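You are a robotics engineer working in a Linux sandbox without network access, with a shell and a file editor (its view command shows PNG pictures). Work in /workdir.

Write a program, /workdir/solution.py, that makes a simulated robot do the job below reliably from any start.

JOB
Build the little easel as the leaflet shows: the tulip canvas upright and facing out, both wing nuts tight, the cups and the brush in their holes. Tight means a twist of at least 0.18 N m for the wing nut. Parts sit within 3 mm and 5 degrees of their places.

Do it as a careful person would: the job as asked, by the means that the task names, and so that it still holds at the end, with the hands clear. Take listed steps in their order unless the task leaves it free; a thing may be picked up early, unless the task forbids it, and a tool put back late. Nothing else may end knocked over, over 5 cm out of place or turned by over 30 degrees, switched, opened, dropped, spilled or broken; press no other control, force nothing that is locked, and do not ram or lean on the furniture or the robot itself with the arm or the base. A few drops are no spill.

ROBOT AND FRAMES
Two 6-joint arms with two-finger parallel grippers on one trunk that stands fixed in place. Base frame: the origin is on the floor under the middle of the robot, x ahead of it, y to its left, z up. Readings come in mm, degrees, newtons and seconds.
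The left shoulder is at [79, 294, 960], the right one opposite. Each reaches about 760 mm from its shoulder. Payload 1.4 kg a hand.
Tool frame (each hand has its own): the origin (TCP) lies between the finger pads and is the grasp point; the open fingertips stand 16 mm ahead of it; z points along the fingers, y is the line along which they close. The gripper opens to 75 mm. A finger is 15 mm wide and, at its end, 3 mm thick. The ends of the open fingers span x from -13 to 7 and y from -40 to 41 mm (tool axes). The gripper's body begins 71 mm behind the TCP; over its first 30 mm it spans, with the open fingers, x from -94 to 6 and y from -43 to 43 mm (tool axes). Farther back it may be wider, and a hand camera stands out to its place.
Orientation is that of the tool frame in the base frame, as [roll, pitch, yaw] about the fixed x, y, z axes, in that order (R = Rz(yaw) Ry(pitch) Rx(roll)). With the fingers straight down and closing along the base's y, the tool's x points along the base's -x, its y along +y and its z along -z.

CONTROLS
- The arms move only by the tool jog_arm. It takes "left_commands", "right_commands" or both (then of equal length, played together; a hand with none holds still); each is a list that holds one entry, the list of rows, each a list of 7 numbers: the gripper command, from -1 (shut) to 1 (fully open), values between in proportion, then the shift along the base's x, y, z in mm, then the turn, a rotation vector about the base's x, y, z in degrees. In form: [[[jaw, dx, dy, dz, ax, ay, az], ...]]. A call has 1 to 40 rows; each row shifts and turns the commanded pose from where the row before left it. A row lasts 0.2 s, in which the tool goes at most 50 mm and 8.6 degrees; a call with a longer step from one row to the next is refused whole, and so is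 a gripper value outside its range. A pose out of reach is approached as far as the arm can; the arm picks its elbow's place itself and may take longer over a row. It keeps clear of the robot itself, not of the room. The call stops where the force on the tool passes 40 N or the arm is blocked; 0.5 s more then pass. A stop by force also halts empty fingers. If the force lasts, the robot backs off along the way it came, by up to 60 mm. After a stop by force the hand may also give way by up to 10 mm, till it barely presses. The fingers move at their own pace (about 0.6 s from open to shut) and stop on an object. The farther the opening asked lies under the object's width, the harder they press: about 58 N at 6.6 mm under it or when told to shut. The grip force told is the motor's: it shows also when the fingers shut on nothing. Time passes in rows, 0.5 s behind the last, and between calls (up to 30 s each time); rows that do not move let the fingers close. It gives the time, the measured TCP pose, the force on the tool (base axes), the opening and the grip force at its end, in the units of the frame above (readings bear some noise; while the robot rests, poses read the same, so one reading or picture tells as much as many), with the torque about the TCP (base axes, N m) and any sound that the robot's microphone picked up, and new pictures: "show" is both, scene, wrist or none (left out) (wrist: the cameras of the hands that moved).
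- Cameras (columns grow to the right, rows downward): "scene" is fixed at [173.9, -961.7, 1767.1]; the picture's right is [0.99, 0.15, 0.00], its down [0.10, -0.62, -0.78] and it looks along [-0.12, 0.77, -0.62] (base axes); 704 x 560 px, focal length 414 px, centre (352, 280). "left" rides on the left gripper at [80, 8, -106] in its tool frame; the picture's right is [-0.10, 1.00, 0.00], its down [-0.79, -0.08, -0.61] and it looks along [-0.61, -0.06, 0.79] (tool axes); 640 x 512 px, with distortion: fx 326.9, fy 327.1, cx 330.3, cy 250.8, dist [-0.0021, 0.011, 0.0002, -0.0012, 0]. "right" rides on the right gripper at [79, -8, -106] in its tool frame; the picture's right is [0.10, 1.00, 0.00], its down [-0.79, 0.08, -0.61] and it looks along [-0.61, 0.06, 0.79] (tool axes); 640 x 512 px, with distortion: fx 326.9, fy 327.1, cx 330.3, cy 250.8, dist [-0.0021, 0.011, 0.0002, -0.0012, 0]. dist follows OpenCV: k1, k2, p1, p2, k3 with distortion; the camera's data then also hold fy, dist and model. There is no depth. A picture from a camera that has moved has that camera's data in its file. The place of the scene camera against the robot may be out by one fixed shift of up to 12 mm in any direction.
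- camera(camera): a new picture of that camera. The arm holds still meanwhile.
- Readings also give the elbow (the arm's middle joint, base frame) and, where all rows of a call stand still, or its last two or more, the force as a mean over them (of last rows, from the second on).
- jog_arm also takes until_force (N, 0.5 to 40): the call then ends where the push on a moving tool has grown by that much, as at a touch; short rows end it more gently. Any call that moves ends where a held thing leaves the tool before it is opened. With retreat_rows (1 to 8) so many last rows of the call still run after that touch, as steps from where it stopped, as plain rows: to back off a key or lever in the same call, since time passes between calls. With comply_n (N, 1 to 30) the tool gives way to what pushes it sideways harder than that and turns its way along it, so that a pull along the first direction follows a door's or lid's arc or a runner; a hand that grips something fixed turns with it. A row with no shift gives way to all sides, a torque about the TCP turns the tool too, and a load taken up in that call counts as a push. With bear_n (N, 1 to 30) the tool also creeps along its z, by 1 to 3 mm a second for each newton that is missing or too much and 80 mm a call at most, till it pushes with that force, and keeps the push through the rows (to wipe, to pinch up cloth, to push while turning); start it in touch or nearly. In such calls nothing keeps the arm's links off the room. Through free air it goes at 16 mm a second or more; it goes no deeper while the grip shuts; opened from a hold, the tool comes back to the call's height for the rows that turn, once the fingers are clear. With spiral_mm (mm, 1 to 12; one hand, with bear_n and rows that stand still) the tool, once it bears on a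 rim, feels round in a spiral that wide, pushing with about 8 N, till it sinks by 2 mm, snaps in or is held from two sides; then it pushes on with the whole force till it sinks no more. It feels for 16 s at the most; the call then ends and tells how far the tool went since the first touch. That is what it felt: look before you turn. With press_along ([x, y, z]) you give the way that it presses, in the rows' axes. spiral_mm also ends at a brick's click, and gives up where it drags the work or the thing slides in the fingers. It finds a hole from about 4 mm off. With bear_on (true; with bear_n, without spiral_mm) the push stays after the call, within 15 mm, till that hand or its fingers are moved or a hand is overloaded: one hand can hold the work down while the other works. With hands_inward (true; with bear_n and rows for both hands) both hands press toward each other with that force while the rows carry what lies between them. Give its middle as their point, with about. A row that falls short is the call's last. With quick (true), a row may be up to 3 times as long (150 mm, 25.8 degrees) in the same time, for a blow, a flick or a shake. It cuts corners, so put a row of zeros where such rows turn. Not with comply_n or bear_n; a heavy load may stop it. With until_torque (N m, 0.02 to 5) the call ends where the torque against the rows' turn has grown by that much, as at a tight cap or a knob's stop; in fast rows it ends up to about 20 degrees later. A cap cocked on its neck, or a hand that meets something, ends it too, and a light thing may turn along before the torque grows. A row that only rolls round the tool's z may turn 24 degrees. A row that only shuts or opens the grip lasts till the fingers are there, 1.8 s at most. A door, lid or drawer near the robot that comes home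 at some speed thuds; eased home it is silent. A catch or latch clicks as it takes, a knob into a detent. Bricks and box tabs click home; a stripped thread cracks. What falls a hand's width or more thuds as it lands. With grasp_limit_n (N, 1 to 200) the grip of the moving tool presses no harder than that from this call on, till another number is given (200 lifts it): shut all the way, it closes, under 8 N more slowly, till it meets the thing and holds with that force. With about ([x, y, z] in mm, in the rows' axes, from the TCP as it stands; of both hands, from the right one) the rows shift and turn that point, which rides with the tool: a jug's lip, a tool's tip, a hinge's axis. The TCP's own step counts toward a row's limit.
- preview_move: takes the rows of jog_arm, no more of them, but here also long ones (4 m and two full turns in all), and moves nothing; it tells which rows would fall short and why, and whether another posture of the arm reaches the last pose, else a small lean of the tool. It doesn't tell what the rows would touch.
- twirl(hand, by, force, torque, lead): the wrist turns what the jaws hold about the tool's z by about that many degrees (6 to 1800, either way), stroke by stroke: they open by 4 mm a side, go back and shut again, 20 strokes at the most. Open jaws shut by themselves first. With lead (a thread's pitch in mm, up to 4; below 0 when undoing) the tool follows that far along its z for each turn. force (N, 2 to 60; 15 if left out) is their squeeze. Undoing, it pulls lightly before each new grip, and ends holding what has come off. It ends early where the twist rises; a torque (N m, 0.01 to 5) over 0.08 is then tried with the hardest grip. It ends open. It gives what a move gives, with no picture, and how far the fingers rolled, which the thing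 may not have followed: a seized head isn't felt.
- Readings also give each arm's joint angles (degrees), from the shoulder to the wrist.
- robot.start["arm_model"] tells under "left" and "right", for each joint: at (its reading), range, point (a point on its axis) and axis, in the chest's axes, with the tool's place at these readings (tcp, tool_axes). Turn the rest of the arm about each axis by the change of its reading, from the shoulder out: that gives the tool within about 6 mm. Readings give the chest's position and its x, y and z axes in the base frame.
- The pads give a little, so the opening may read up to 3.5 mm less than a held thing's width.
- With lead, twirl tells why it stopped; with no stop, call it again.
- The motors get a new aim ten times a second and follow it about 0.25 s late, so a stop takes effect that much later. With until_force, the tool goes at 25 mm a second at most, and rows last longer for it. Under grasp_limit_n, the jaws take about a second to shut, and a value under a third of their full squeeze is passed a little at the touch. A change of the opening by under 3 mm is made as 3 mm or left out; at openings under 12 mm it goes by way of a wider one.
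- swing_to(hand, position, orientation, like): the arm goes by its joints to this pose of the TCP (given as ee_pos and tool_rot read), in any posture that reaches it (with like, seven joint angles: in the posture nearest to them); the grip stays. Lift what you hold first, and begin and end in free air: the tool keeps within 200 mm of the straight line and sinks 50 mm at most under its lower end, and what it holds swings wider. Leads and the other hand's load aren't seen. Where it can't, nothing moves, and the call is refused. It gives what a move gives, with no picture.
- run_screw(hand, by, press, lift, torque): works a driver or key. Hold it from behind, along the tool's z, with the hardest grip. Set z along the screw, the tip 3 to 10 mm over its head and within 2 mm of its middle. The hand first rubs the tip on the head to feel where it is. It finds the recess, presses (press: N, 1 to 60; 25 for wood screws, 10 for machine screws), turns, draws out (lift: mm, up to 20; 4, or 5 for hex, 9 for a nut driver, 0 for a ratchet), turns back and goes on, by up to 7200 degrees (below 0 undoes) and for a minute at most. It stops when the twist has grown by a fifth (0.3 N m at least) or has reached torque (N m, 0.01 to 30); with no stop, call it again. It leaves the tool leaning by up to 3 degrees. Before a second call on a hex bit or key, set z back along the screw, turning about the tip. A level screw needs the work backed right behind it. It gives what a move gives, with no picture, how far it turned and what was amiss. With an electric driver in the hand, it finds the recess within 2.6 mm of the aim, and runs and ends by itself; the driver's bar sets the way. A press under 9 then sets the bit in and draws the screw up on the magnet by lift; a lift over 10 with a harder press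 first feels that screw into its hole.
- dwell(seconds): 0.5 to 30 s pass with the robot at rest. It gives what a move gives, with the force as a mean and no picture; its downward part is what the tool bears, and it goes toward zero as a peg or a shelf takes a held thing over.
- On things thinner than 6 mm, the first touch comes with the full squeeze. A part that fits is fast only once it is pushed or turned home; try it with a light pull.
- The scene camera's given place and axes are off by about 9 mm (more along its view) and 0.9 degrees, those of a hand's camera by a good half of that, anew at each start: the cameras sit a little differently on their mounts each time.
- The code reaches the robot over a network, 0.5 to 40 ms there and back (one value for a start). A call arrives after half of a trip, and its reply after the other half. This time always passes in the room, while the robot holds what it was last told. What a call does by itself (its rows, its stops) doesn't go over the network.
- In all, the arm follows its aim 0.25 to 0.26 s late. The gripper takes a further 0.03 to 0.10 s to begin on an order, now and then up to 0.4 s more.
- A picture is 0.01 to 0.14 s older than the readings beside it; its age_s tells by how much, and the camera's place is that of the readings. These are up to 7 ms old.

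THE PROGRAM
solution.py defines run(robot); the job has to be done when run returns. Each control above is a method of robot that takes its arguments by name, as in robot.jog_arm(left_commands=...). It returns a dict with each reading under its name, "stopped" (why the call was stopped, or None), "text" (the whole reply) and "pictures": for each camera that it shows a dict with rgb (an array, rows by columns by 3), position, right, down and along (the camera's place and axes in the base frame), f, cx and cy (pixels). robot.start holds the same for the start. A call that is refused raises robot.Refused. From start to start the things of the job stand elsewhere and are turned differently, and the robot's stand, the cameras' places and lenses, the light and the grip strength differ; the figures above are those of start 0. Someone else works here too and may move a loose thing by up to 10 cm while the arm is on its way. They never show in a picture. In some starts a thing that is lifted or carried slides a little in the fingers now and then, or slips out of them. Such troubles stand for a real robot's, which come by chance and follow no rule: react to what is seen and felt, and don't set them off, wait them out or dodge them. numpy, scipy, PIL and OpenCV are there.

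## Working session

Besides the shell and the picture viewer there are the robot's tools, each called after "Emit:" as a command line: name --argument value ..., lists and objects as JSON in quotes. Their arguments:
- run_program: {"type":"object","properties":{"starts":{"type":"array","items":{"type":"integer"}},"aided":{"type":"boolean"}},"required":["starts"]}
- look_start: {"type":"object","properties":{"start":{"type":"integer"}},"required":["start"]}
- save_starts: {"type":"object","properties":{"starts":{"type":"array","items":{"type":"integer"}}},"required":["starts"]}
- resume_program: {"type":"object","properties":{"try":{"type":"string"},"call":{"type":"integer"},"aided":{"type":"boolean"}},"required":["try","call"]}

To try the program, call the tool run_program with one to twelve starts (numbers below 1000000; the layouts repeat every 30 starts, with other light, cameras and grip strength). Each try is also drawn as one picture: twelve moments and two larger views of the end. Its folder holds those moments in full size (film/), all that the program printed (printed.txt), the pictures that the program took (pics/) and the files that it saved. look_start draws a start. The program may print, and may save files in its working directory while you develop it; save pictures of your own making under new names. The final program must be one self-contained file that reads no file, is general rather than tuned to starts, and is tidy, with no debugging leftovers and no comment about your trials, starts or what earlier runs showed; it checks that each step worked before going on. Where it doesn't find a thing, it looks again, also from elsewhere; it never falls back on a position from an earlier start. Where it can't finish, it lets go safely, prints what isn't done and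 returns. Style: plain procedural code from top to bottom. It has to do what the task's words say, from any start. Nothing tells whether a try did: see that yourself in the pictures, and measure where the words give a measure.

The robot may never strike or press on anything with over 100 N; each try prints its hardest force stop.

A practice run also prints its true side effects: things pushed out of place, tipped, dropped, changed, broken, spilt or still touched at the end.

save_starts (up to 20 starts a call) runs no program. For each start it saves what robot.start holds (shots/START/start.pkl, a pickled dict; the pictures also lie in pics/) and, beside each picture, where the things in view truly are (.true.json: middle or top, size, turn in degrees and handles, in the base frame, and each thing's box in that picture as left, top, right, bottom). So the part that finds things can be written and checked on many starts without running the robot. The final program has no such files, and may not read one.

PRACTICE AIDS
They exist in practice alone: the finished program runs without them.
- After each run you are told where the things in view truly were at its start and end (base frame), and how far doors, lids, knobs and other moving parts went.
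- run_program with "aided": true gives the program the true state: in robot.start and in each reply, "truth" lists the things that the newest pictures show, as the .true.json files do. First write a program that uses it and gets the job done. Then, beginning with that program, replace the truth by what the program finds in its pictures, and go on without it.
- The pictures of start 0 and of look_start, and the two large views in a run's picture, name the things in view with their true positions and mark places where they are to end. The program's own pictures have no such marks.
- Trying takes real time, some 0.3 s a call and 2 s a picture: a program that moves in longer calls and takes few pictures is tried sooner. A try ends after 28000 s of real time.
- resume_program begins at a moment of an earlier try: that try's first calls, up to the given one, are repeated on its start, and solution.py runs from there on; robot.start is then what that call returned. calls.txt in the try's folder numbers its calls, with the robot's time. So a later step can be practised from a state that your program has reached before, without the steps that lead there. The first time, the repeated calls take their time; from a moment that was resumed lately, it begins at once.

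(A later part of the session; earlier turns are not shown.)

```bash
cd /workdir && sed -n 380,730p src/work.py; cat src/dev2.py; cat src/t5.py
```

```text
def known_about(T, shifts, turns):
    """A prior in a model's frame, from spreads along and about the axes of a frame T in it."""
    back = adjoint(inv(T))
    return back.T @ np.diag(1 / np.square([*shifts, *turns])) @ back


def evidence(result, prior, hold, spread):
    """What a fit's edges alone tell about the change from its prior, given a further spread: a weight and a pull."""
    damp = np.linalg.inv(np.eye(6) + result['info'] @ spread) * (result['support'] > 0.45)
    return damp @ result['info'], damp @ (result['info'] + hold) @ untwist(inv(prior) @ result['C'])


def see_held(view, others):
    """Fits the held part in its own hand's view, and follows it if it has slid between the pads."""
    held = S['held']
    to_camera = inv(view['pose']) @ tool(held['hand'])
    prior, pads = to_camera @ held['taken'], inv(held['taken']) @ PAD
    hold = known_about(pads, (1, 0.25, 1), (0.4, 0.7, 0.4))
    result = fit(view, held['model'], prior, hold, others, (2.5, 1.5, 1, 0.8))
    if result['support'] < (0.5 if result['count'] < 80 else 0.75):
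        loose = known_about(pads, (4, 0.4, 4), (0.7, 6, 0.7))
        starts = [prior @ pads @ shift(x, 0, z) @ ry(turn) @ inv(pads) for x, z, turn in SLIDES]
        best = max((fit(view, held['model'], start, loose, others, prior=prior) for start in starts), key=lambda r: r['support'])
        if best['support'] > max(result['support'] + 0.15, 0.65):
            log('slid in the hand', result['support'], best['support'], untwist(inv(prior @ pads) @ best['C'] @ pads))
            prior, hold, held['taken'] = best['C'], hold / 4, inv(to_camera) @ best['C']
            result = fit(view, held['model'], prior, hold, others, (1.5, 1, 0.8))
    log_fit(view, 'held ' + held['name'], held['model'], result, others, untwist(inv(prior @ pads) @ result['C'] @ pads))
    return hold, *evidence(result, prior, hold, slop(prior, pads[:3, 3]))


SLIDES = [(0, 0, 0), (0, 0, 4), (4, 0, 0), (-4, 0, 0), (0, 0, 6), (0, 0, -6), (0, 0, 13), (0, 0, -13)]


def line_up(step, hands):
    """Measures how the held part stands to its place in the easel, with the cameras of these hands, its own first.

    Two small errors are weighed, both in the part's frame: of the hand against the easel, and of the part in the hand.
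    """
    held, views = S['held'], [look(hand) for hand in hands]
    seen = follow_base(views)
    W, tip = S['things']['base']['pose'], np.mean(step['tips'], 0)
    mate, known = easel_parts(step)
    hold, weight, own_pull = see_held(views[0], around(views[0])[0])
    X = inv(W) @ tool(held['hand']) @ held['taken']
    total, pull, both = np.zeros((12, 12)), np.concatenate([np.zeros(6), own_pull]), np.hstack([np.eye(6)] * 2)
    total[:6, :6], total[6:, 6:] = known_about(inv(held['taken']), (2.5, 2.5, 2.5), (0.5, 0.5, 0.5)), hold + weight
    for view in views:
        for_part, for_mate = around(view)
        prior = inv(view['pose']) @ W
        easel = max((fit(view, mate, start, known, for_mate, (3, 2, 1.5, 1, 0.8), prior)
                     for start in (prior, best_shift(view, mate, prior, 9, for_mate))), key=lambda r: r['support'])
        seen |= easel['support'] > 0.55
        log_fit(view, 'mate', mate, easel, for_mate, untwist(inv(prior) @ easel['C']))
        if view is views[0]:
            weight, more = evidence(easel, prior, known, slop(prior, apply(X, tip)))
            total[:6, :6] += adjoint(X).T @ weight @ adjoint(X)
            pull[:6] -= adjoint(X).T @ more
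        elif easel['support'] > 0.45:
            so_far, A = both @ np.linalg.solve(total, pull), adjoint(inv(X))
            spread = A @ np.linalg.inv(easel['info'] + known) @ A.T + slop(easel['C'] @ X, tip)
            hold = np.linalg.inv(both @ np.linalg.solve(total, both.T) + spread) / 2
            prior = easel['C'] @ X @ twist(so_far)
            part = fit(view, held['model'], prior, hold, for_part, (3, 2, 1.5, 1, 0.8))
            log_fit(view, held['name'], held['model'], part, for_part, untwist(inv(prior) @ part['C']))
            weight, more = evidence(part, prior, hold, spread)
            total += both.T @ weight @ both
            pull += both.T @ (more + weight @ so_far)
    if not seen:
        raise Trouble('the easel is not where it was')
    change = np.linalg.solve(total, pull)
    log('line_up', change, np.sqrt(np.diag(both @ np.linalg.solve(total, both.T))))
    held['pose'] = held['taken'] @ twist(both @ change)


def ramp(keys):
    """Rows between key rows; the first number of a key tells how many rows lead to it."""
    keys = np.array(keys, float)
    return np.concatenate([keys[:1, 1:]] + [np.linspace(a[1:], b[1:], int(b[0]) + 1)[1:] for a, b in zip(keys, keys[1:])])


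def leaning(step, goal, signs):
    """The tool's poses, forces and bearing points that work a part in: it lands leaning, so that one edge dips into the
    hole, slides till that edge meets the hole's wall, and is then set straight."""
    held, W = S['held'], S['things']['base']['pose']
    out = W[:3, :3] @ step['out']
    u, v = signs[0] * W[:3, 0], signs[1] * np.cross(out, W[:3, 0])
    mouth = frame(out * step['lead']) @ W @ goal @ inv(held['pose'])
    tips = apply(held['pose'], np.array(step['tips'], float))
    first = tips[(apply(mouth, tips) @ u).argmax()]
    lean, swing = (5.0, 0.0) if len(tips) == 1 else (3.0, 1.3)
    # rows, lean to u and to v, swing of the far tip, slide along u and v, height, force along u and v, press, way to the middle
    k = ramp([(0, lean, 5, -swing, -2.2, -2.2, 5, 0, 0, 0, 0), (4, lean, 5, -swing, -2.2, -2.2, -1.5, 0, 0, 0, 0),
              (2, lean, 5, -swing, -2.2, -2.2, -1.5, 0, 0, 1, 0), (6, lean, 5, -swing, 1.2, 1.2, -1.5, 0.7, 0.7, 1, 0),
              (2, lean, 5, -swing, 1.2, 1.2, -3, 0.7, 0.7, 1.2, 0), (5, 0, 5, -swing, 0, 1.2, -4, 0, 0.7, 1.2, 1),
              (5, 0, 5, swing, 0, 1.2, -4, 0, 0.7, 1.2, 1), (5, 0, 0, 0, 0, 0, -5, 0, 0, 1.5, 1),
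              (2, 0.7, 0, 0, 0, 0, -5, 0, 0, 1.8, 1), (2, -0.7, -1, 0, 0, 0, -5, 0, 0, 1.8, 1), (2, 0, 0, 0, 0, 0, -5, 0, 0, 1.8, 1)])
    k[:, 5] = np.maximum(k[:, 5], -0.9 / stiffness(held['hand'], mouth, first, out))
    u2, v2, pivot = step['sense'] * u, step['sense'] * v, apply(mouth, first)
    turns = rot(k[:, :3] @ [np.cross(out, u), np.cross(out, v), np.cross(v2, u)])
    poses = frame(pivot + k[:, 3:6] @ [u2, v2, out], turns) @ frame(-pivot) @ mouth
    return poses, k[:, 6:9] @ [u2, v2, -out], first + k[:, 9:] * (tips.mean(0) - first)


def height_of(step, goal):
    """How far the held part's tips still are from home, the farthest of them."""
    held, W = S['held'], S['things']['base']['pose']
    tips = np.array(step['tips'], float)
    return ((apply(inv(W) @ tool(held['hand']) @ held['pose'], tips) - apply(goal, tips)) @ step['out']).max()


def way_in(step, goal, height):
    """The tool's pose with the held part so high over its home."""
    return S['things']['base']['pose'] @ frame(step['out'] * height) @ goal @ inv(S['held']['pose'])


def turned(T, point, turns):
    """The tool's pose turned about one of its points by each of the rotation vectors."""
    return frame(apply(T, point), rot(turns)) @ frame(-apply(T, point)) @ T


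def relax(hand):
    """Takes the strain off a hand that is held fast."""
    for _ in range(2):
        drive(hand, [tool(hand)] * 2)


def press_home(step, goal, hands):
    """Pushes the entered part home, harder and with a wiggle where it sticks. True if it got there."""
    held, W = S['held'], S['things']['base']['pose']
    hand, out, tip = held['hand'], W[:3, :3] @ step['out'], apply(held['pose'], np.mean(step['tips'], 0))
    S['goal'][hand] = way_in(step, goal, max(min(height_of(step, goal), step['lead'] - 5), 0))
    glide(hand, way_in(step, goal, -1), 6, push=-out * step['force'][0] / 2, point=tip)
    log('home?', height_of(step, goal), off_by(hand, way_in(step, goal, 0), tip))
    T = way_in(step, goal, 0)
    wiggle = np.array([(1, 0), (0, 1), (-1, 0), (0, -1), (0, 0), (0, 0)]) @ [W[:3, 0], np.cross(out, W[:3, 0])] * 0.8
    for force in step['force']:
        drive(hand, turned(T, tip, wiggle), -out * force, tip, (6, 2))
        log('pushed', force, height_of(step, goal), off_by(hand, T, tip), gap(T, tool(hand))[3:], S['now'][hand + '_force'])
        if height_of(step, goal) < 0.8:
            break
    drive(hand, [T] * 2, pace=(6, 2))
    log('eased', height_of(step, goal), off_by(hand, T, tip))
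    return height_of(step, goal) < 3


def centre_home(step, goal, hands):
    """Stands the canvas down in the middle of the groove, along which it can slide."""
    held, along = S['held'], S['things']['base']['pose'][:3, 0]
    hand, lead = held['hand'], 0.0
    for attempt in range(6):
        S['goal'][hand], T = tool(hand), frame(along * lead) @ way_in(step, goal, 0)
        settle(hand, shift(z=4) @ T, held['pose'][:3, 3], 1.0, tries=2)
        drive(hand, shift(z=np.array([2, 0, -1, -1, -1])) @ T, -np.array([0, 0, 0, 1, 2])[:, None] * UP, held['pose'][:3, 3])
        line_up(step, hands)
        aside = off_by(hand, way_in(step, goal, 0), held['pose'][:3, 3]) @ along
        log('aside', aside, height_of(step, goal))
        if abs(aside) < 1.0:
            break
        lead -= aside / 2
    return height_of(step, goal) < 3


def see_nut(hand, pose):
    """Where the nut stands on its stud and how it is turned, seen between the open fingers; None if it isn't there."""
    view = look(hand)
    prior = inv(view['pose']) @ pose
    best = fit(view, NUT, best_shift(view, NUT, prior, 6), [2, 2, 1, 0.5, 0.5, 1.5], (), (3, 2, 1.5, 1, 0.8), prior)
    if best['support'] < 0.62:
        starts = [best_shift(view, NUT, prior @ rz(turn), 12) for turn in range(0, 180, 12)]
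        best = max((fit(view, NUT, start, [3, 3, 1, 0.5, 0.5, 5]) for start in starts), key=lambda r: r['support'])
    seen = view['pose'] @ best['C']
    log_fit(view, 'nut', NUT, best, (), gap(pose, seen))
    return frame(seen[:3, 3]) @ rz(yaw_of(seen)) if best['support'] > 0.55 else None


def turn_nut(hand, at, grip, start, end):
    """Turns the gripped nut clockwise from start to end, slowly once it bites. True if it is tight."""
    def trails(turn):
        return wrap(yaw_of(tool(hand) @ inv(grip)) - turn)

    if drive(hand, frame(at) @ rz(np.linspace(start, end, 13)[1:]) @ grip, pace=(30, 8), until_torque=0.15) and trails(end) < 1.3:
        log('stroke', start - end, trails(end), opening(hand))
        return False
    for turn in np.arange(end + trails(end) - 3, end - 4, -3):
        drive(hand, [frame(at) @ rz(turn) @ grip] * 3)
        log('tighten', turn - end, trails(turn), S['now'][hand + '_ft_torque'][2])
        if trails(turn) > TIGHT and abs(S['now'][hand + '_ft_torque'][2]) > 0.28:
            return True
    return False


def screw_home(step, goal, hands):
    """Runs the caught nut down in quarter turns, holding it by the hub and by the wing tips in turn, till it is tight."""
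    line_up(step, hands)
    log('caught?', height_of(step, goal))
    if height_of(step, goal) > step['lead'] - 1.6:
        return False
    held, S['held'] = S['held'], None
    hand, grip = held['hand'], inv(held['pose'])
    end, nut = yaw_of(S['things']['base']['pose'] @ goal) - 90, tool(hand) @ held['pose']
    start, unseen = end + 90, 0
    for stroke in range(48):
        if turn_nut(hand, nut[:3, 3], grip, start, end):
            S['held'] = dict(held, width=opening(hand))
            return True
        nut = tool(hand) @ inv(grip)
        nut, grip = frame(nut[:3, 3]) @ rz(yaw_of(nut)), shift(z=1) @ inv(held['pose'])
        drive(hand, [tool(hand)] * 3 + list(frame(nut[:3, 3]) @ rz(np.linspace(end, end + 90, 13)) @ grip), pace=(30, 8), width=46)
        seen = see_nut(hand, nut)
        nut, unseen = (nut, unseen + 1) if seen is None else (seen, 0)
        start = min(end + 12 + (yaw_of(nut) - end - 12) % 90, end + 96)
        settle(hand, frame(nut[:3, 3]) @ rz(start) @ grip, held['pose'][:3, 3], 1.2, tries=2)
        set_grip(hand, 0, 2)
        if opening(hand) < 9 or unseen > 5:
            break
    raise Trouble('the ' + held['name'] + ' could not be tightened')


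TIGHT = 1.9


def drop_home(step, goal, hands):
    """Lowers the threaded washer till the fingertips are just over the crossbar."""
    hand = S['held']['hand']
    S['goal'][hand] = way_in(step, goal, height_of(step, goal))
    glide(hand, way_in(step, goal, 3), 2)
    log('home?', height_of(step, goal), off_by(hand, way_in(step, goal, 3), PAD[:3, 3]))
    return height_of(step, goal) < 6.5


def twist_home(step, goal, hands):
    """Works the entered peg home by twisting it under a growing push. True if it got there."""
    held = S['held']
    hand, out, tip = held['hand'], S['things']['base']['pose'][:3, :3] @ step['out'], apply(held['pose'], step['tips'][0])
    for force in step['force']:
        before = height_of(step, goal)
        k = ramp([(0, 0, 0), (4, 0, force)] + [(3, 8, force), (3, -8, force)] * 5 + [(3, 0, force)])
        drive(hand, turned(way_in(step, goal, max(before - 2, 0)), tip, k[:, :1] * out), -k[:, 1:] * out, tip)
        drive(hand, [way_in(step, goal, height_of(step, goal) + force / 8)] * 5, -np.linspace(0.7, 0, 5)[:, None] * force * out, tip)
        line_up(step, hands)
        height = height_of(step, goal)
        log('twisted', force, height, off_by(hand, way_in(step, goal, 0), tip))
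        if height > step['lead'] - 3.5 or height + max(before - height, 0) / 2 < 1.8 or height < 0:
            break
    return height < 2.5


def insert(step, goal, hands):
    """Works the held part into the mouth of its place and then home."""
    held, lead = S['held'], step['lead']
    hand, out = held['hand'], S['things']['base']['pose'][:3, :3] @ step['out']
    strokes = np.array([leaning(step, goal, signs)[0][[0, 6, 14, 24]] for signs in step['leans']])
    q, slack = solve_arm(hand, strokes)
    free = clearance(hand, q.reshape(-1, 6), opening(hand), obstacles(hand)).reshape(slack.shape)
    ease = np.minimum(slack.min(1), 6) + np.minimum(free.min(1), 3) * 2
    order = [int(k) for k in np.argsort(-ease) if ease[k] > min(ease.max() - 2, 4)]
    log('leans', slack.min(1), free.min(1), order)
    for attempt in range(12):
        settle(hand, way_in(step, goal, lead + 6), apply(held['pose'], np.mean(step['tips'], 0)), 1.5, out, 2)
        line_up(step, hands)
        poses, forces, points = leaning(step, goal, step['leans'][order[attempt % len(order)]])
        settle(hand, poses[0], points[0], 1.0, out, 3)
        drive(hand, poses[1:], forces[1:], points[1:])
        log('entered?', attempt, height_of(step, goal) - lead, off_by(hand, poses[-1], points[-1]))
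        if height_of(step, goal) < lead - step['bite'] and step['finish'](step, goal, hands):
            return
        drive(hand, [tool(hand)] * 2)
    raise Trouble('the ' + held['name'] + ' did not go in')


FINGERTIP = np.array([0.0, 0.0, 16.0])


def pressing_poses(hand, x, boxes, count=3000):
    """Tool poses with the shut fingers on the base, and their costs: least near the line x across the base."""
    W, chance = S['things']['base']['pose'], np.random.default_rng(0)
    spots = chance.uniform([-100, -62, 0], [100, 62, 0], (count, 3))
    heading = np.degrees(np.arctan2(W[1, 3] - 300 * SIDE[hand], W[0, 3] - 60))
    turns = rz(heading + chance.uniform(-100, 100, count)) @ ry(chance.uniform(-35, 15, count)) @ rx(chance.uniform(-30, 30, count))
    poses = frame(apply(W, spots)) @ turns @ frame(R=DOWN) @ frame(-FINGERTIP)
    cost = effort(hand, shift(z=np.array([10, 40]))[:, None] @ poses, 0, boxes, 7) + np.abs(spots[:, 0] - x) / 30
    cost += np.abs(leverage(hand, solve_arm(hand, poses)[0], FINGERTIP)[:, 3:, 2]).max(1) * 20
    for centre, axis, radius in BASE['rings']:
        cost[norm(spots - centre) < radius + 12] = np.inf
    return poses, cost


def hold_down(hand, step, goal):
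    """Presses the base onto the table, out of the way of the hand that works."""
    boxes, W = obstacles(hand), S['things']['base']['pose']
    for height, turn in itertools.product((0, step['lead']), (-7, 7)):
        T = turned(way_in(step, goal, height), PAD[:3, 3], W[:3, 1] * turn)
        boxes += arm_boxes(OTHER[hand], solve_arm(OTHER[hand], T)[0], 15)
    poses, cost = pressing_poses(hand, goal[0, 3], boxes)
    if np.isinf(cost.min()):
        raise Trouble('there is no room to hold the base down')
    T = poses[cost.argmin()]
    log('hold', cost.min(), apply(inv(W) @ T, FINGERTIP), T[:3, 2])
    travel(hand, shift(z=40) @ T, 0)
    settle(hand, shift(z=5) @ T, FINGERTIP, 1.5, tries=2)
    drive(hand, [T] * 13, -ramp([(0, 0), (2, 0), (10, 1)]) * (26 * UP + 3 * W[:3, 1]), FINGERTIP)
    S['pressing'] = hand


def stop_pressing():
    hand, S['pressing'] = S['pressing'], None
    if hand:
        T = S['goal'][hand]
        drive(hand, [T] * 6, -np.linspace(20, 0, 6)[:, None] * UP, FINGERTIP)
        glide(hand, shift(z=40) @ T, 8)


def bring(step, goal):
    """Takes the held part to just before its place, and the other hand to where it can help. Gives the hands that see it."""
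    hand = S['held']['hand']
    travel(hand, S['things']['base']['pose'] @ frame(step['hover']) @ goal @ inv(S['held']['pose']))
    hands = [hand]
    if step['kind'] == 'peg':
        line_up(step, hands)
        hold_down(OTHER[hand], step, goal)
    else:
        hands += watch(step, goal, [way_in(step, goal, 0), way_in(step, goal, step['lead'])])
        line_up(step, hands)
    return hands


def add_to_easel(name, model, goal):
    S['placed'][name] = (model, goal)
    S['things']['base']['model'] = joined((BASE, np.eye(4)), *S['placed'].values())


def step(kind, place, lead, hover, tips=((0, 0, 0),), out=UP, force=(2.5, 5, 10), sense=1, bite=3.2, finish=press_home,
         leans=((1, 1), (1, -1), (-1, -1), (-1, 1))):
    return dict(kind=kind, goal=shift(*place), lead=lead, hover=np.array(hover, float), tips=tips, out=np.array(out, float),
                force=force, sense=sense, bite=bite, finish=finish, leans=leans)


ENDS = [(x, 0, 0) for x in POSTS]
ONE_WAY = ((1, -1), (-1, -1))
STEPS = ([step('upright', (x, 35, 0), 18, (0, 0, 48), [(0, 0, -18)]) for x in POSTS[::-1]]
         + [step('peg', (x, 27.2, 22), 20, (0, -42, 18), [(0, 20, 0)], (0, -1, 0), (7, 9, 10, 11, 11, 12, 12, 13, 14, 15, 16, 18),
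                 bite=1.5, finish=twist_home, leans=ONE_WAY) for x in POSTS]
         + [step('ledge', (0, 35, 29), 131, (0, 0, 178), ENDS, sense=-1),
            step('canvas', (0, 16.3, 42), 13, (0, -22, 42), ENDS, finish=centre_home, leans=ONE_WAY),
            step('clamp', (0, 35, 132), 28, (0, 0, 75), ENDS, sense=-1),
            step('crossbar', (0, 35, 160), 23, (0, 0, 48), ENDS, sense=-1)]
         + [step('washer', (x, 35, 172), 11, (0, 0, 36), sense=-1, finish=drop_home) for x in POSTS]
         + [step('nut', (x, 35, 174), 9, (0, 0, 34), sense=-1, bite=0.8, finish=screw_home) for x in POSTS]
         + [step('cup', (x, -50, -16), 16, (0, 0, 45)) for x in (-45, 45)] + [step('brush', (103, -48, -16), 16, (0, 0, 45))])
TRUE={'easel base':('base',(0,0,-13)),'easel upright':('upright',(0,0,82.5)),'ledge peg':('peg',(0,-1,0)),'canvas ledge':('ledge',(0,-10.25,13)),'tulip canvas':('canvas',(0,0,45)),
'canvas clamp':('clamp',(0,-14.6,6)),'easel crossbar':('crossbar',(0,0,6)),'washer':('washer',(0,0,1)),'wing nut':('nut',(0,0,8)),'dipper cup':('cup',(0,0,21)),'red paintbrush':('brush',(0,0,65))}
def things_from_truth(tr):
    out={}
    for t in tr:
        if t['name'] not in TRUE: continue
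        kind,c=TRUE[t['name']]; P=shift(*t['centre'])@rz(t['yaw'])@(ry(90) if kind=='upright' else np.eye(4))@inv(frame(c))
        name=kind if kind not in('upright','peg','washer','nut','cup') else kind+(' 2' if kind+' 1' in out else ' 1')
        out[name]=dict(kind=kind,model=KINDS[kind]['model'],pose=P)
    b,c=out['brush']['pose'][:3,3],out['canvas']['pose'][:3,3]
    out['rack']=dict(kind='rack',model=RACK,pose=shift(b[0],b[1],TABLE)); out['stand']=dict(kind='stand',model=STAND,pose=shift(c[0],c[1],TABLE)@rz(-90))
    out['leaflet']=dict(kind='leaflet',model=shape(10,block(-5,100,-230,230,0,80),block(40,200,-230,230,80,170),block(90,200,-230,230,170,270)),pose=shift(b[0]+105,b[1]+230,TABLE))
    S['table']=(b[0]-348,b[1]-400,b[1]+800)
    return out
SURVEY = [(400, 370, 1020, 5, 25), (300, 330, 1000, 0, 0), (300, 200, 990, -90, 0), (330, 110, 1000, -80, 22), (400, 110, 1020, -15, 25), (310, 100, 990, -20, 0)]
def survey_truth():
    tr={}; views=[]
    for t in S['robot'].start['truth']: tr[t['name'],tuple(t['centre'])]=t
    park('right')
    for h in SIDE:
        park(h); find_camera(h)
        for p in SURVEY:
            travel(h,posture(h,*p)); views.append(look(h))
            for t in D['truth']: tr[t['name'],tuple(t['centre'])]=t
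        park(h)
    S['things']=things_from_truth(tr.values()); S['marks']=[S['things']['base']['pose']]; log(list(S['things']))
    for rnd in range(2):
        S['sights']=[]
        for v in views:
            v['pose']=camera_pose(v['hand'],v['q']); C=inv(v['pose'])@S['marks'][0]
            if rnd==0: C=best_shift(v,BASE,C,45)
            r=fit(v,BASE,C,[30,30,30,8,8,8],widths=(8,6,4,2.5,1.5,1,.8))
            if r['support']>.75 and r['count']>100: note_sight(v,r,0)
        calibrate()
    for h in SIDE: study_base(h,3); park(h)
    d=S['marks'][0]@inv(things_from_truth(tr.values())['base']['pose']); log('frame',gap(things_from_truth(tr.values())['base']['pose'],S['marks'][0]))
    S['d']=d
    for n,t in S['things'].items():
        if n!='base': t['pose']=d@t['pose']
def refresh(name):
    h='left' if S['things'][name]['pose'][1,3]>0 else 'right'; tr=S['robot'].camera(camera='scene')['truth']; look(h); tr=tr+D['truth']; D['n']+=1
    kind=S['things'][name]['kind']; best=None
    for t in tr:
        if t['name'] in TRUE and TRUE[t['name']][0]==kind:
            P=S['d']@shift(*t['centre'])@rz(t['yaw'])@(ry(90) if kind=='upright' else np.eye(4))@inv(frame(TRUE[t['name']][1]))
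            if P[2,3]<765 and all(norm(P[:3,3]-o['pose'][:3,3])>12 for n,o in S['things'].items() if n!=name and o['kind']==kind): best=P
    log('refresh',name,best is not None)
    if best is not None: S['things'][name]['pose']=best
def do_step(st,place=None):
    names=[n for n,t in S['things'].items() if t['kind']==st['kind']]
    for tries in range(5):
        m=min([next_move(n,st) for n in names],key=lambda m:m['cost']); names=[m['name']]; h=m['hand']
        log('=== MOVE',m['name'],h,m['cost'],m['askew'],'goal' in m)
        if np.isinf(m['cost']): raise Trouble('no plan')
        try: pick(m)
        except Trouble as e: log('TROUBLE',e); set_grip(h,75); retreat(h); refresh(m['name']); continue
        if 'goal' in m:
            hands=bring(st,m['goal']); checkpoint(goal=m['goal'],hands=hands)
            if place: return place(st,m['goal'],hands)
            return finish(st,m['goal'],hands)
        put_down(h,m['spot'])
    raise Trouble('gave up')
def finish(st,goal,hands):
    h=hands[0]; insert(st,goal,hands); relax(h); held=let_go(h); add_to_easel(held['name'],held['model'],goal); retreat(h); stop_pressing()
    look(OTHER[h]); log_truth(held['name']); park(h); checkpoint()
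def run(robot):
    restore_at(robot,'029_start63',169)
    try:
        for st in STEPS[7:10]: do_step(st)
        do_step(STEPS[10],lambda *a:None)
    except Trouble as e: print('trouble',e); log('TROUBLE',e)
    print('calls',D['n'],'cpu',time.process_time()-D['t0'])
```

View /workdir/start0/pics/000_scene.png

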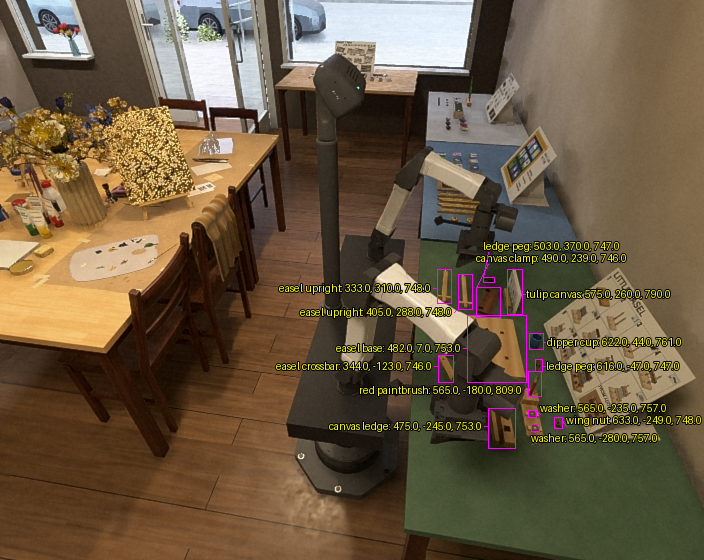

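```bash
cd /workdir && cat dev.py && cat fake.py && ls runs/012_start35 runs/012_start35/pics && cat tmp/w3.py tmp/site.py tmp/p2.py; cat build.sh lg.sh
```

```text
import sys,os,glob
os.chdir('/workdir')
for f in ('kin','vis','models','parts','ctl','plan','find'):
    if os.path.exists(f'src/{f}.py'): exec(compile(open(f'src/{f}.py').read(),f'src/{f}.py','exec'))
from tools_m import *
np.set_printoptions(precision=2,suppress=True,linewidth=180)
def campose(p): return frame(p['position'],Rotation.from_matrix(np.array([p['right'],p['down'],p['along']]).T).as_matrix())
def draw(view,items,scale=3,crop=None,pad=15,flip=True):
    im=view['rgb'][:,:,::-1].astype(np.uint8); uvs=[]
    for model,C,*o in items:
        pts,_,_=contour(view,model,C,*o); uvs.append(project(view,apply(C,pts)))
    if crop is None:
        a=np.vstack(uvs); crop=(max(0,int(a[:,0].min()-pad)),max(0,int(a[:,1].min()-pad)),int(a[:,0].max()+pad),int(a[:,1].max()+pad))
    im=im[crop[1]:crop[3],crop[0]:crop[2]]
    if scale>50: scale=scale/max(im.shape[:2])
    im=cv2.resize(im,None,fx=scale,fy=scale,interpolation=cv2.INTER_CUBIC)
    for k,uv in enumerate(uvs):
        for u,v in (uv-crop[:2]+0.5)*scale-0.5: cv2.circle(im,(int(u*8),int(v*8)),8,((255,255,0),(255,0,255),(0,255,0),(0,0,255))[k%4],-1,cv2.LINE_AA,3)
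    return np.ascontiguousarray(im[::-1,::-1]) if flip else im
def rectify(view,C,x0,x1,y0,y1,z,s=6,grid=10):
    g=np.stack(np.meshgrid(x0+(np.arange((x1-x0)*s))/s,y1-np.arange((y1-y0)*s)/s,[z]),-1)[:,:,0]
    im=sample(view['rgb'],project(view,apply(C,g)))[:,:,::-1].astype(np.uint8).copy(); ov=im.copy()
    for x in range(int(np.ceil(x0/grid))*grid,x1,grid):
        cv2.line(ov,((x-x0)*s,0),((x-x0)*s,9999),(255,255,255),1); cv2.putText(im,str(x),((x-x0)*s+1,10),0,0.35,(255,255,0),1)
    for y in range(int(np.ceil(y0/grid))*grid,y1,grid):
        cv2.line(ov,(0,(y1-y)*s),(9999,(y1-y)*s),(255,255,255),1); cv2.putText(im,str(y),(0,(y1-y)*s-1),0,0.35,(255,255,0),1)
    return cv2.addWeighted(im,0.75,ov,0.25,0)
import json
def run_views(d):
    """views of a run (lazy): list of dicts with 'file'"""
    vs=loadall(d+'/views.pk'); fs=[f for f in sorted(glob.glob(d+'/pics/*.png')) if not os.path.basename(f).startswith('000_') and ('left.png' in f or 'right.png' in f)]
    if len(fs)!=len(vs): print('count mismatch',len(fs),len(vs))
    for v,f in zip(vs,fs): v['file']=f
    return vs
def full(v):
    w=make_view({'rgb':cv2.imread(v['file'])[:,:,::-1],'f':v['fx'],'fy':v['fy'],'cx':v['cx'],'cy':v['cy'],'dist':v['dist']}); w.update(v)
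    w['blocked']=cover(w,gripper(round(v['opening'])),inv(v['mount']),3); return w
def rd(r,h): return frame(r[h+'_ee_pos'],Rotation.from_euler('xyz',r[h+'_tool_rot'],degrees=True).as_matrix())
def log(*a): pass
def truth_pose(t):
    c=np.array(t['centre'],float); n=t['name']; T=shift(*c)@rz(t['yaw'])
    return T
def calibrated(d,verbose=False):
    """survey views of a run, calibrated against the base (found by truth)"""
    vs=[full(v) for v in run_views(d)]
    S.clear(); S.update(sights=[],errors={h:ARM_USUAL.copy() for h in SIDE},mount={})
    for v in vs: S['mount'][v['hand']]=v['mount']
    tr={}
    for v in vs:
        for t in v['truth'] or []: tr[(t['name'],tuple(t['centre']))]=t
    b=[t for t in tr.values() if t['name']=='easel base'][0]
    S['marks']=[truth_pose(b)@shift(z=13)]
    vs=[v for v in vs if v['opening']>70]
    for rnd in range(2):
        S['sights']=[]
        for v in vs:
            v['pose']=camera_pose(v['hand'],v['q']); C=inv(v['pose'])@S['marks'][0]
            if rnd==0: C=best_shift(v,BASE,C,45)
            r=fit(v,BASE,C,[30,30,30,8,8,8],widths=(8,6,4,2.5,1.5,1,.8))
            if verbose: print(v['n'],r['count'],round(r['support'],2))
            if r['support']>.75 and r['count']>100: note_sight(v,r,0)
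        calibrate()
    for v in vs: v['pose']=camera_pose(v['hand'],v['q'])
    return vs,list(tr.values())
def show_fits(d,ns,out='tmp/a.png',cols=3,size=480,pad=25,crop=True):
    fs=loadall(d+'/fits.pk'); vs={v['n']:v for v in run_views(d)}; ims=[]
    for n in ns:
        im=cv2.imread(vs[n]['file']); own=[f for f in fs if f['n']==n]
        a=np.vstack([f['uv'] for f in own]+[np.zeros((0,2))])
        c=(max(0,int(a[:,0].min()-pad)),max(0,int(a[:,1].min()-pad)),int(a[:,0].max()+pad),int(a[:,1].max()+pad)) if len(a) and crop else (0,0,640,512)
        im=im[c[1]:c[3],c[0]:c[2]]; sc=size/max(im.shape[:2]); im=cv2.resize(im,None,fx=sc,fy=sc,interpolation=cv2.INTER_CUBIC)
        for k,f in enumerate(own):
            for u,v in (f['uv']-c[:2]+0.5)*sc-0.5: cv2.circle(im,(int(u*8),int(v*8)),6,((255,255,0),(255,0,255),(0,255,0),(0,0,255))[k%4],-1,cv2.LINE_AA,3)
        im=np.ascontiguousarray(im[::-1,::-1]); cv2.putText(im,'%d %s'%(n,vs[n]['hand'][0]),(3,14),0,0.5,(0,255,255),1); ims.append(im)
    montage(ims,out,cols)
# offline kinematic stand-in, for planner tests
import sys,os,glob,time,pickle,json
os.chdir('/workdir')
FILES=['kin','vis','models','parts','devlog','ctl','plan','find','work','job','dev2']
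for f in FILES:
    if os.path.exists(f'src/{f}.py'): exec(compile(open(f'src/{f}.py').read(),f'src/{f}.py','exec'))
from tools_m import *
VERB=[0]
def log(*a):
    if VERB[0]: print(*[round(float(x),2) if isinstance(x,(float,np.floating)) else x for x in a])
def log_call(*a): D['n']+=1
def log_fit(*a): pass
def log_truth(*a): pass
def checkpoint(**k): pass
class Fake:
    def __init__(s,now): s.now=dict(now,stopped=None,text=''); s.start=s.now; s.width=0
    def jog_arm(s,**kw):
        s.now=dict(s.now)
        for h in SIDE:
            if h+'_commands' not in kw: continue
            T=S['aim'][h].copy()
            for r in kw[h+'_commands'][0]:
                assert norm(np.array(r[1:4]))<=50 and norm(np.array(r[4:]))<=8.6,r
                T=frame(T[:3,3]+r[1:4],rot(r[4:])@T[:3,:3]); s.now['time']+=.2
            s.now[h+'_ee_pos']=T[:3,3].tolist(); s.now[h+'_tool_rot']=Rotation.from_matrix(T[:3,:3]).as_euler('xyz',degrees=True).tolist()
            s.now[h+'_opening']=max((r[0]+1)*37.5,s.width if r[0]==-1 else 0); s.now['time']+=.5
        return s.now
def look(hand):
    D['v']+=1; q=angles(hand); return dict(S['blank'][hand],hand=hand,q=q,opening=opening(hand),pose=camera_pose(hand,q),n=0)
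def sight(view,name,*a,**k):
    S['robot'].width=KINDS[S['things'][name]['kind']]['grips'][0]['width']-.7; return dict(support=1,count=200,pose=S['things'][name]['pose'])
def sight_held(view,*a,**k): return dict(support=1,count=200,pose=S['held']['pose'])
def line_up(step,hands): D['v']+=len(hands); return 2
def resume(path):
    e=restore(None,path); S['robot']=Fake(S['now']); S['now']=S['robot'].now; return e
runs/012_start35:
calls.pk
calls.txt
film
film.png
log.txt
pics
printed.txt
solution.py
views.pk

runs/012_start35/pics:
000_left.json
000_left.png
000_right.json
000_right.png
000_scene.json
000_scene.png
005_left.json
005_left.png
007_left.json
007_left.png
009_left.json
009_left.png
012_left.json
012_left.png
014_left.json
014_left.png
016_left.json
016_left.png
019_left.json
019_left.png
021_left.json
021_left.png
023_left.json
023_left.png
026_left.json
026_left.png
028_left.json
028_left.png
033_right.json
033_right.png
035_right.json
035_right.png
037_right.json
037_right.png
040_right.json
040_right.png
042_right.json
042_right.png
044_right.json
044_right.png
047_right.json
047_right.png
049_right.json
049_right.png
051_right.json
051_right.png
054_right.json
054_right.png
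056_right.json
056_right.png
exec(open('dev.py').read())
for f in ('work','dev2'): exec(compile(open(f'src/{f}.py').read(),f'src/{f}.py','exec'))
import time
def layout(k):
    T={}
    for f in glob.glob(f'/workdir/shots/{k}/pics/*.true.json'):
        for t in json.load(open(f))['things']: T[(t['name'],tuple(t['centre']))]=t
    for d in glob.glob('runs/012_start*'):
        if int(d.split('start')[1])%30==k:
            T={}
            for v in loadall(d+'/views.pk'):
                for t in v['truth']: T[(t['name'],tuple(t['centre']))]=t
    S.clear(); S.update(errors={h:ARM_USUAL.copy() for h in SIDE},mount={h:mount(h) for h in SIDE},placed={},held=None,sights=[])
    S['now']={}
    for h in SIDE:
        P=posture(h,250,480,1000,30,10); S['now'].update({h+'_ee_pos':P[:3,3],h+'_tool_rot':Rotation.from_matrix(P[:3,:3]).as_euler('xyz',degrees=True),h+'_opening':75})
    S['things']=things_from_truth(T.values())
def descr(kind,i):
    G=KINDS[kind]['grips'][i]['pose']; L=KINDS[kind]['rest']@G
    return '%s p%d y%d'%(apply(L,PAD[:3,3]).round(0).astype(int).tolist(),round(np.degrees(np.arcsin(L[2,0]*-1))),round(wrap(yaw_of(L)+180)))

def idx(kind,g): return [i for i,x in enumerate(KINDS[kind]['grips']) if x is g][0]
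if __name__=='__main__':
  for k in map(int,sys.argv[1:]):
    layout(k); print('layout',k)
    for st in STEPS:
        kind=st['kind']; t0=time.time()
        names=[n for n,t in S['things'].items() if t['kind']==kind]
        for tries in range(4):
            m=min([next_move(n,st) for n in names],key=lambda m:m['cost']); P=S['things'][m['name']]['pose']
            print(' ',m['name'],P[:2,3].round(0),round(m['cost'],1),m['hand'],descr(kind,idx(kind,m['grip'])),m['askew'],'spot' in m and m['spot'][:2,3].round(0),round(time.time()-t0,1))
            if 'goal' in m or np.isinf(m['cost']): break
            S['things'][m['name']]['pose']=m['spot']; names=[m['name']]
        S['things'].pop(m['name']); add_to_easel(m['name'],KINDS[kind]['model'],st['goal'])
exec(open('/workdir/fake.py').read())
S.update(errors={h:ARM_USUAL.copy() for h in SIDE},mount={h:mount(h) for h in SIDE},held=None)
own={k:own_costs(k) for k in KINDS if k!='base'}
def site(cx,cy,yaw):
    S['things']={'base':new_thing('base',shift(cx,cy,766)@rz(yaw))}; S['placed']={}; out=[]
    for i,st in enumerate(STEPS):
        c={h:(place_costs(h,st,[])[0]+own[st['kind']]).min() for h in SIDE}
        out.append(c['right'] if st['kind']=='washer' else min(c.values()))
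        add_to_easel(st['kind']+' %d'%i,KINDS[st['kind']]['model'],st['goal'])
    return np.array(out)
for cx,cy,yaw in itertools.product(eval(sys.argv[1]),eval(sys.argv[2]),eval(sys.argv[3])):
    print(cx,cy,yaw,' '.join('%4.1f'%v for v in site(cx,cy,yaw)),flush=True)
exec(open('dev.py').read())
vs,tr=calibrated('runs/012_start50')
print([t for t in tr if t['name']=='leaflet'])
def mosaic(vs,z=TABLE,s=1.0):
    g=np.stack(np.meshgrid(np.arange(900,100,-1/s),np.arange(700,-750,-1/s),[z],indexing='ij'),-1)[:,:,0]
    best=np.zeros(g.shape[:2]); out=np.zeros(g.shape,np.float32)
    for v in vs:
        P=apply(inv(v['pose']),g); uv=project(v,P)
        ok=(P[...,2]>50)&(uv>2).all(-1)&(uv<[637,509]).all(-1)&(sample(v['blocked'],uv)==0)
        d=v['pose'][:3,3]-g; w=ok*d[...,2]**2/norm(d)**4
        m=w>best; out[m]=sample(v['rgb'],uv)[m]; best[m]=w[m]
    return out
im=mosaic(vs)[:,:,::-1].astype(np.uint8).copy()
for t in tr: cv2.circle(im,(int(700-t['centre'][1]),int(900-t['centre'][0])),3,(0,0,255),-1)
for x in range(100,901,100): cv2.putText(im,str(x),(0,900-x),0,.4,(255,255,0))
for y in range(-700,701,100): cv2.putText(im,str(y),(700-y,12),0,.4,(255,255,0))
cv2.imwrite('tmp/a.png',im)
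#!/bin/bash
cd /workdir/src; cat kin.py vis.py models.py parts.py devlog.py ctl.py plan.py work.py "$@" > ../solution.py
cd ..; python lint.py
#!/bin/bash
for d in runs/$1*; do echo "## $d"; grep -v "fit \|calibrate\|mount\|settle\|line_up\|leans\|watch\|frame\|eased\|gripped\|'base'" $d/log.txt | cut -c1-${2:-150}; done
```

```bash
cd /workdir && python tmp/p2.py && cat tools_m.py | head -40 && grep -n "SURVEY\|posture" runs/012_start35/solution.py | head
```

```text
[]
import cv2, numpy as np, sys
def montage(files, out, cols=3, rot=False, scale=1.0, crop=None):
    ims=[]
    for f in files:
        im=cv2.imread(f) if isinstance(f,str) else f
        if crop: im=im[crop[1]:crop[3],crop[0]:crop[2]]
        if rot: im=im[::-1,::-1]
        im=cv2.resize(im,None,fx=scale,fy=scale,interpolation=cv2.INTER_CUBIC if scale>1 else cv2.INTER_AREA)
        if isinstance(f,str): cv2.putText(im,f.split('/')[-1][:-4],(3,14),0,0.5,(0,255,255),1)
        ims.append(im)
    h=max(i.shape[0] for i in ims); w=max(i.shape[1] for i in ims)
    rows=(len(ims)+cols-1)//cols
    M=np.zeros((rows*h,cols*w,3),np.uint8)
    for k,im in enumerate(ims): M[k//cols*h:k//cols*h+im.shape[0],k%cols*w:k%cols*w+im.shape[1]]=im
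    cv2.imwrite(out,M)
import pickle, glob
def load(f):
    return pickle.load(open(f,'rb'))
def bgr(f):
    d=load(f); im=np.ascontiguousarray(d['pic']['rgb'][:,:,::-1]); return im
def pk(files,out,cols=3,scale=1.0,crop=None,rot=True):
    ims=[]
    for f in files:
        im=bgr(f)
        if crop: im=im[crop[1]:crop[3],crop[0]:crop[2]]
        if rot: im=im[::-1,::-1]
        im=cv2.resize(im,None,fx=scale,fy=scale,interpolation=cv2.INTER_CUBIC if scale>1 else cv2.INTER_AREA)
        cv2.putText(im,f.split('/')[-1][:-4],(3,14),0,0.5,(0,255,255),1); ims.append(im)
    montage(ims,out,cols)
def loadall(f):
    out=[]
    with open(f,'rb') as fh:
        while True:
            try: out.append(pickle.load(fh))
            except EOFError: return out
668:SURVEY = [(300, 400, 990, 80, 0), (340, 470, 1000, 55, 22), (400, 370, 1020, 5, 25), (300, 330, 1000, 0, 0), (300, 200, 990, -90, 0), (330, 110, 1000, -80, 22), (400, 110, 1020, -15, 25), (310, 100, 990, -20, 0)]
675:        for p in SURVEY:
```

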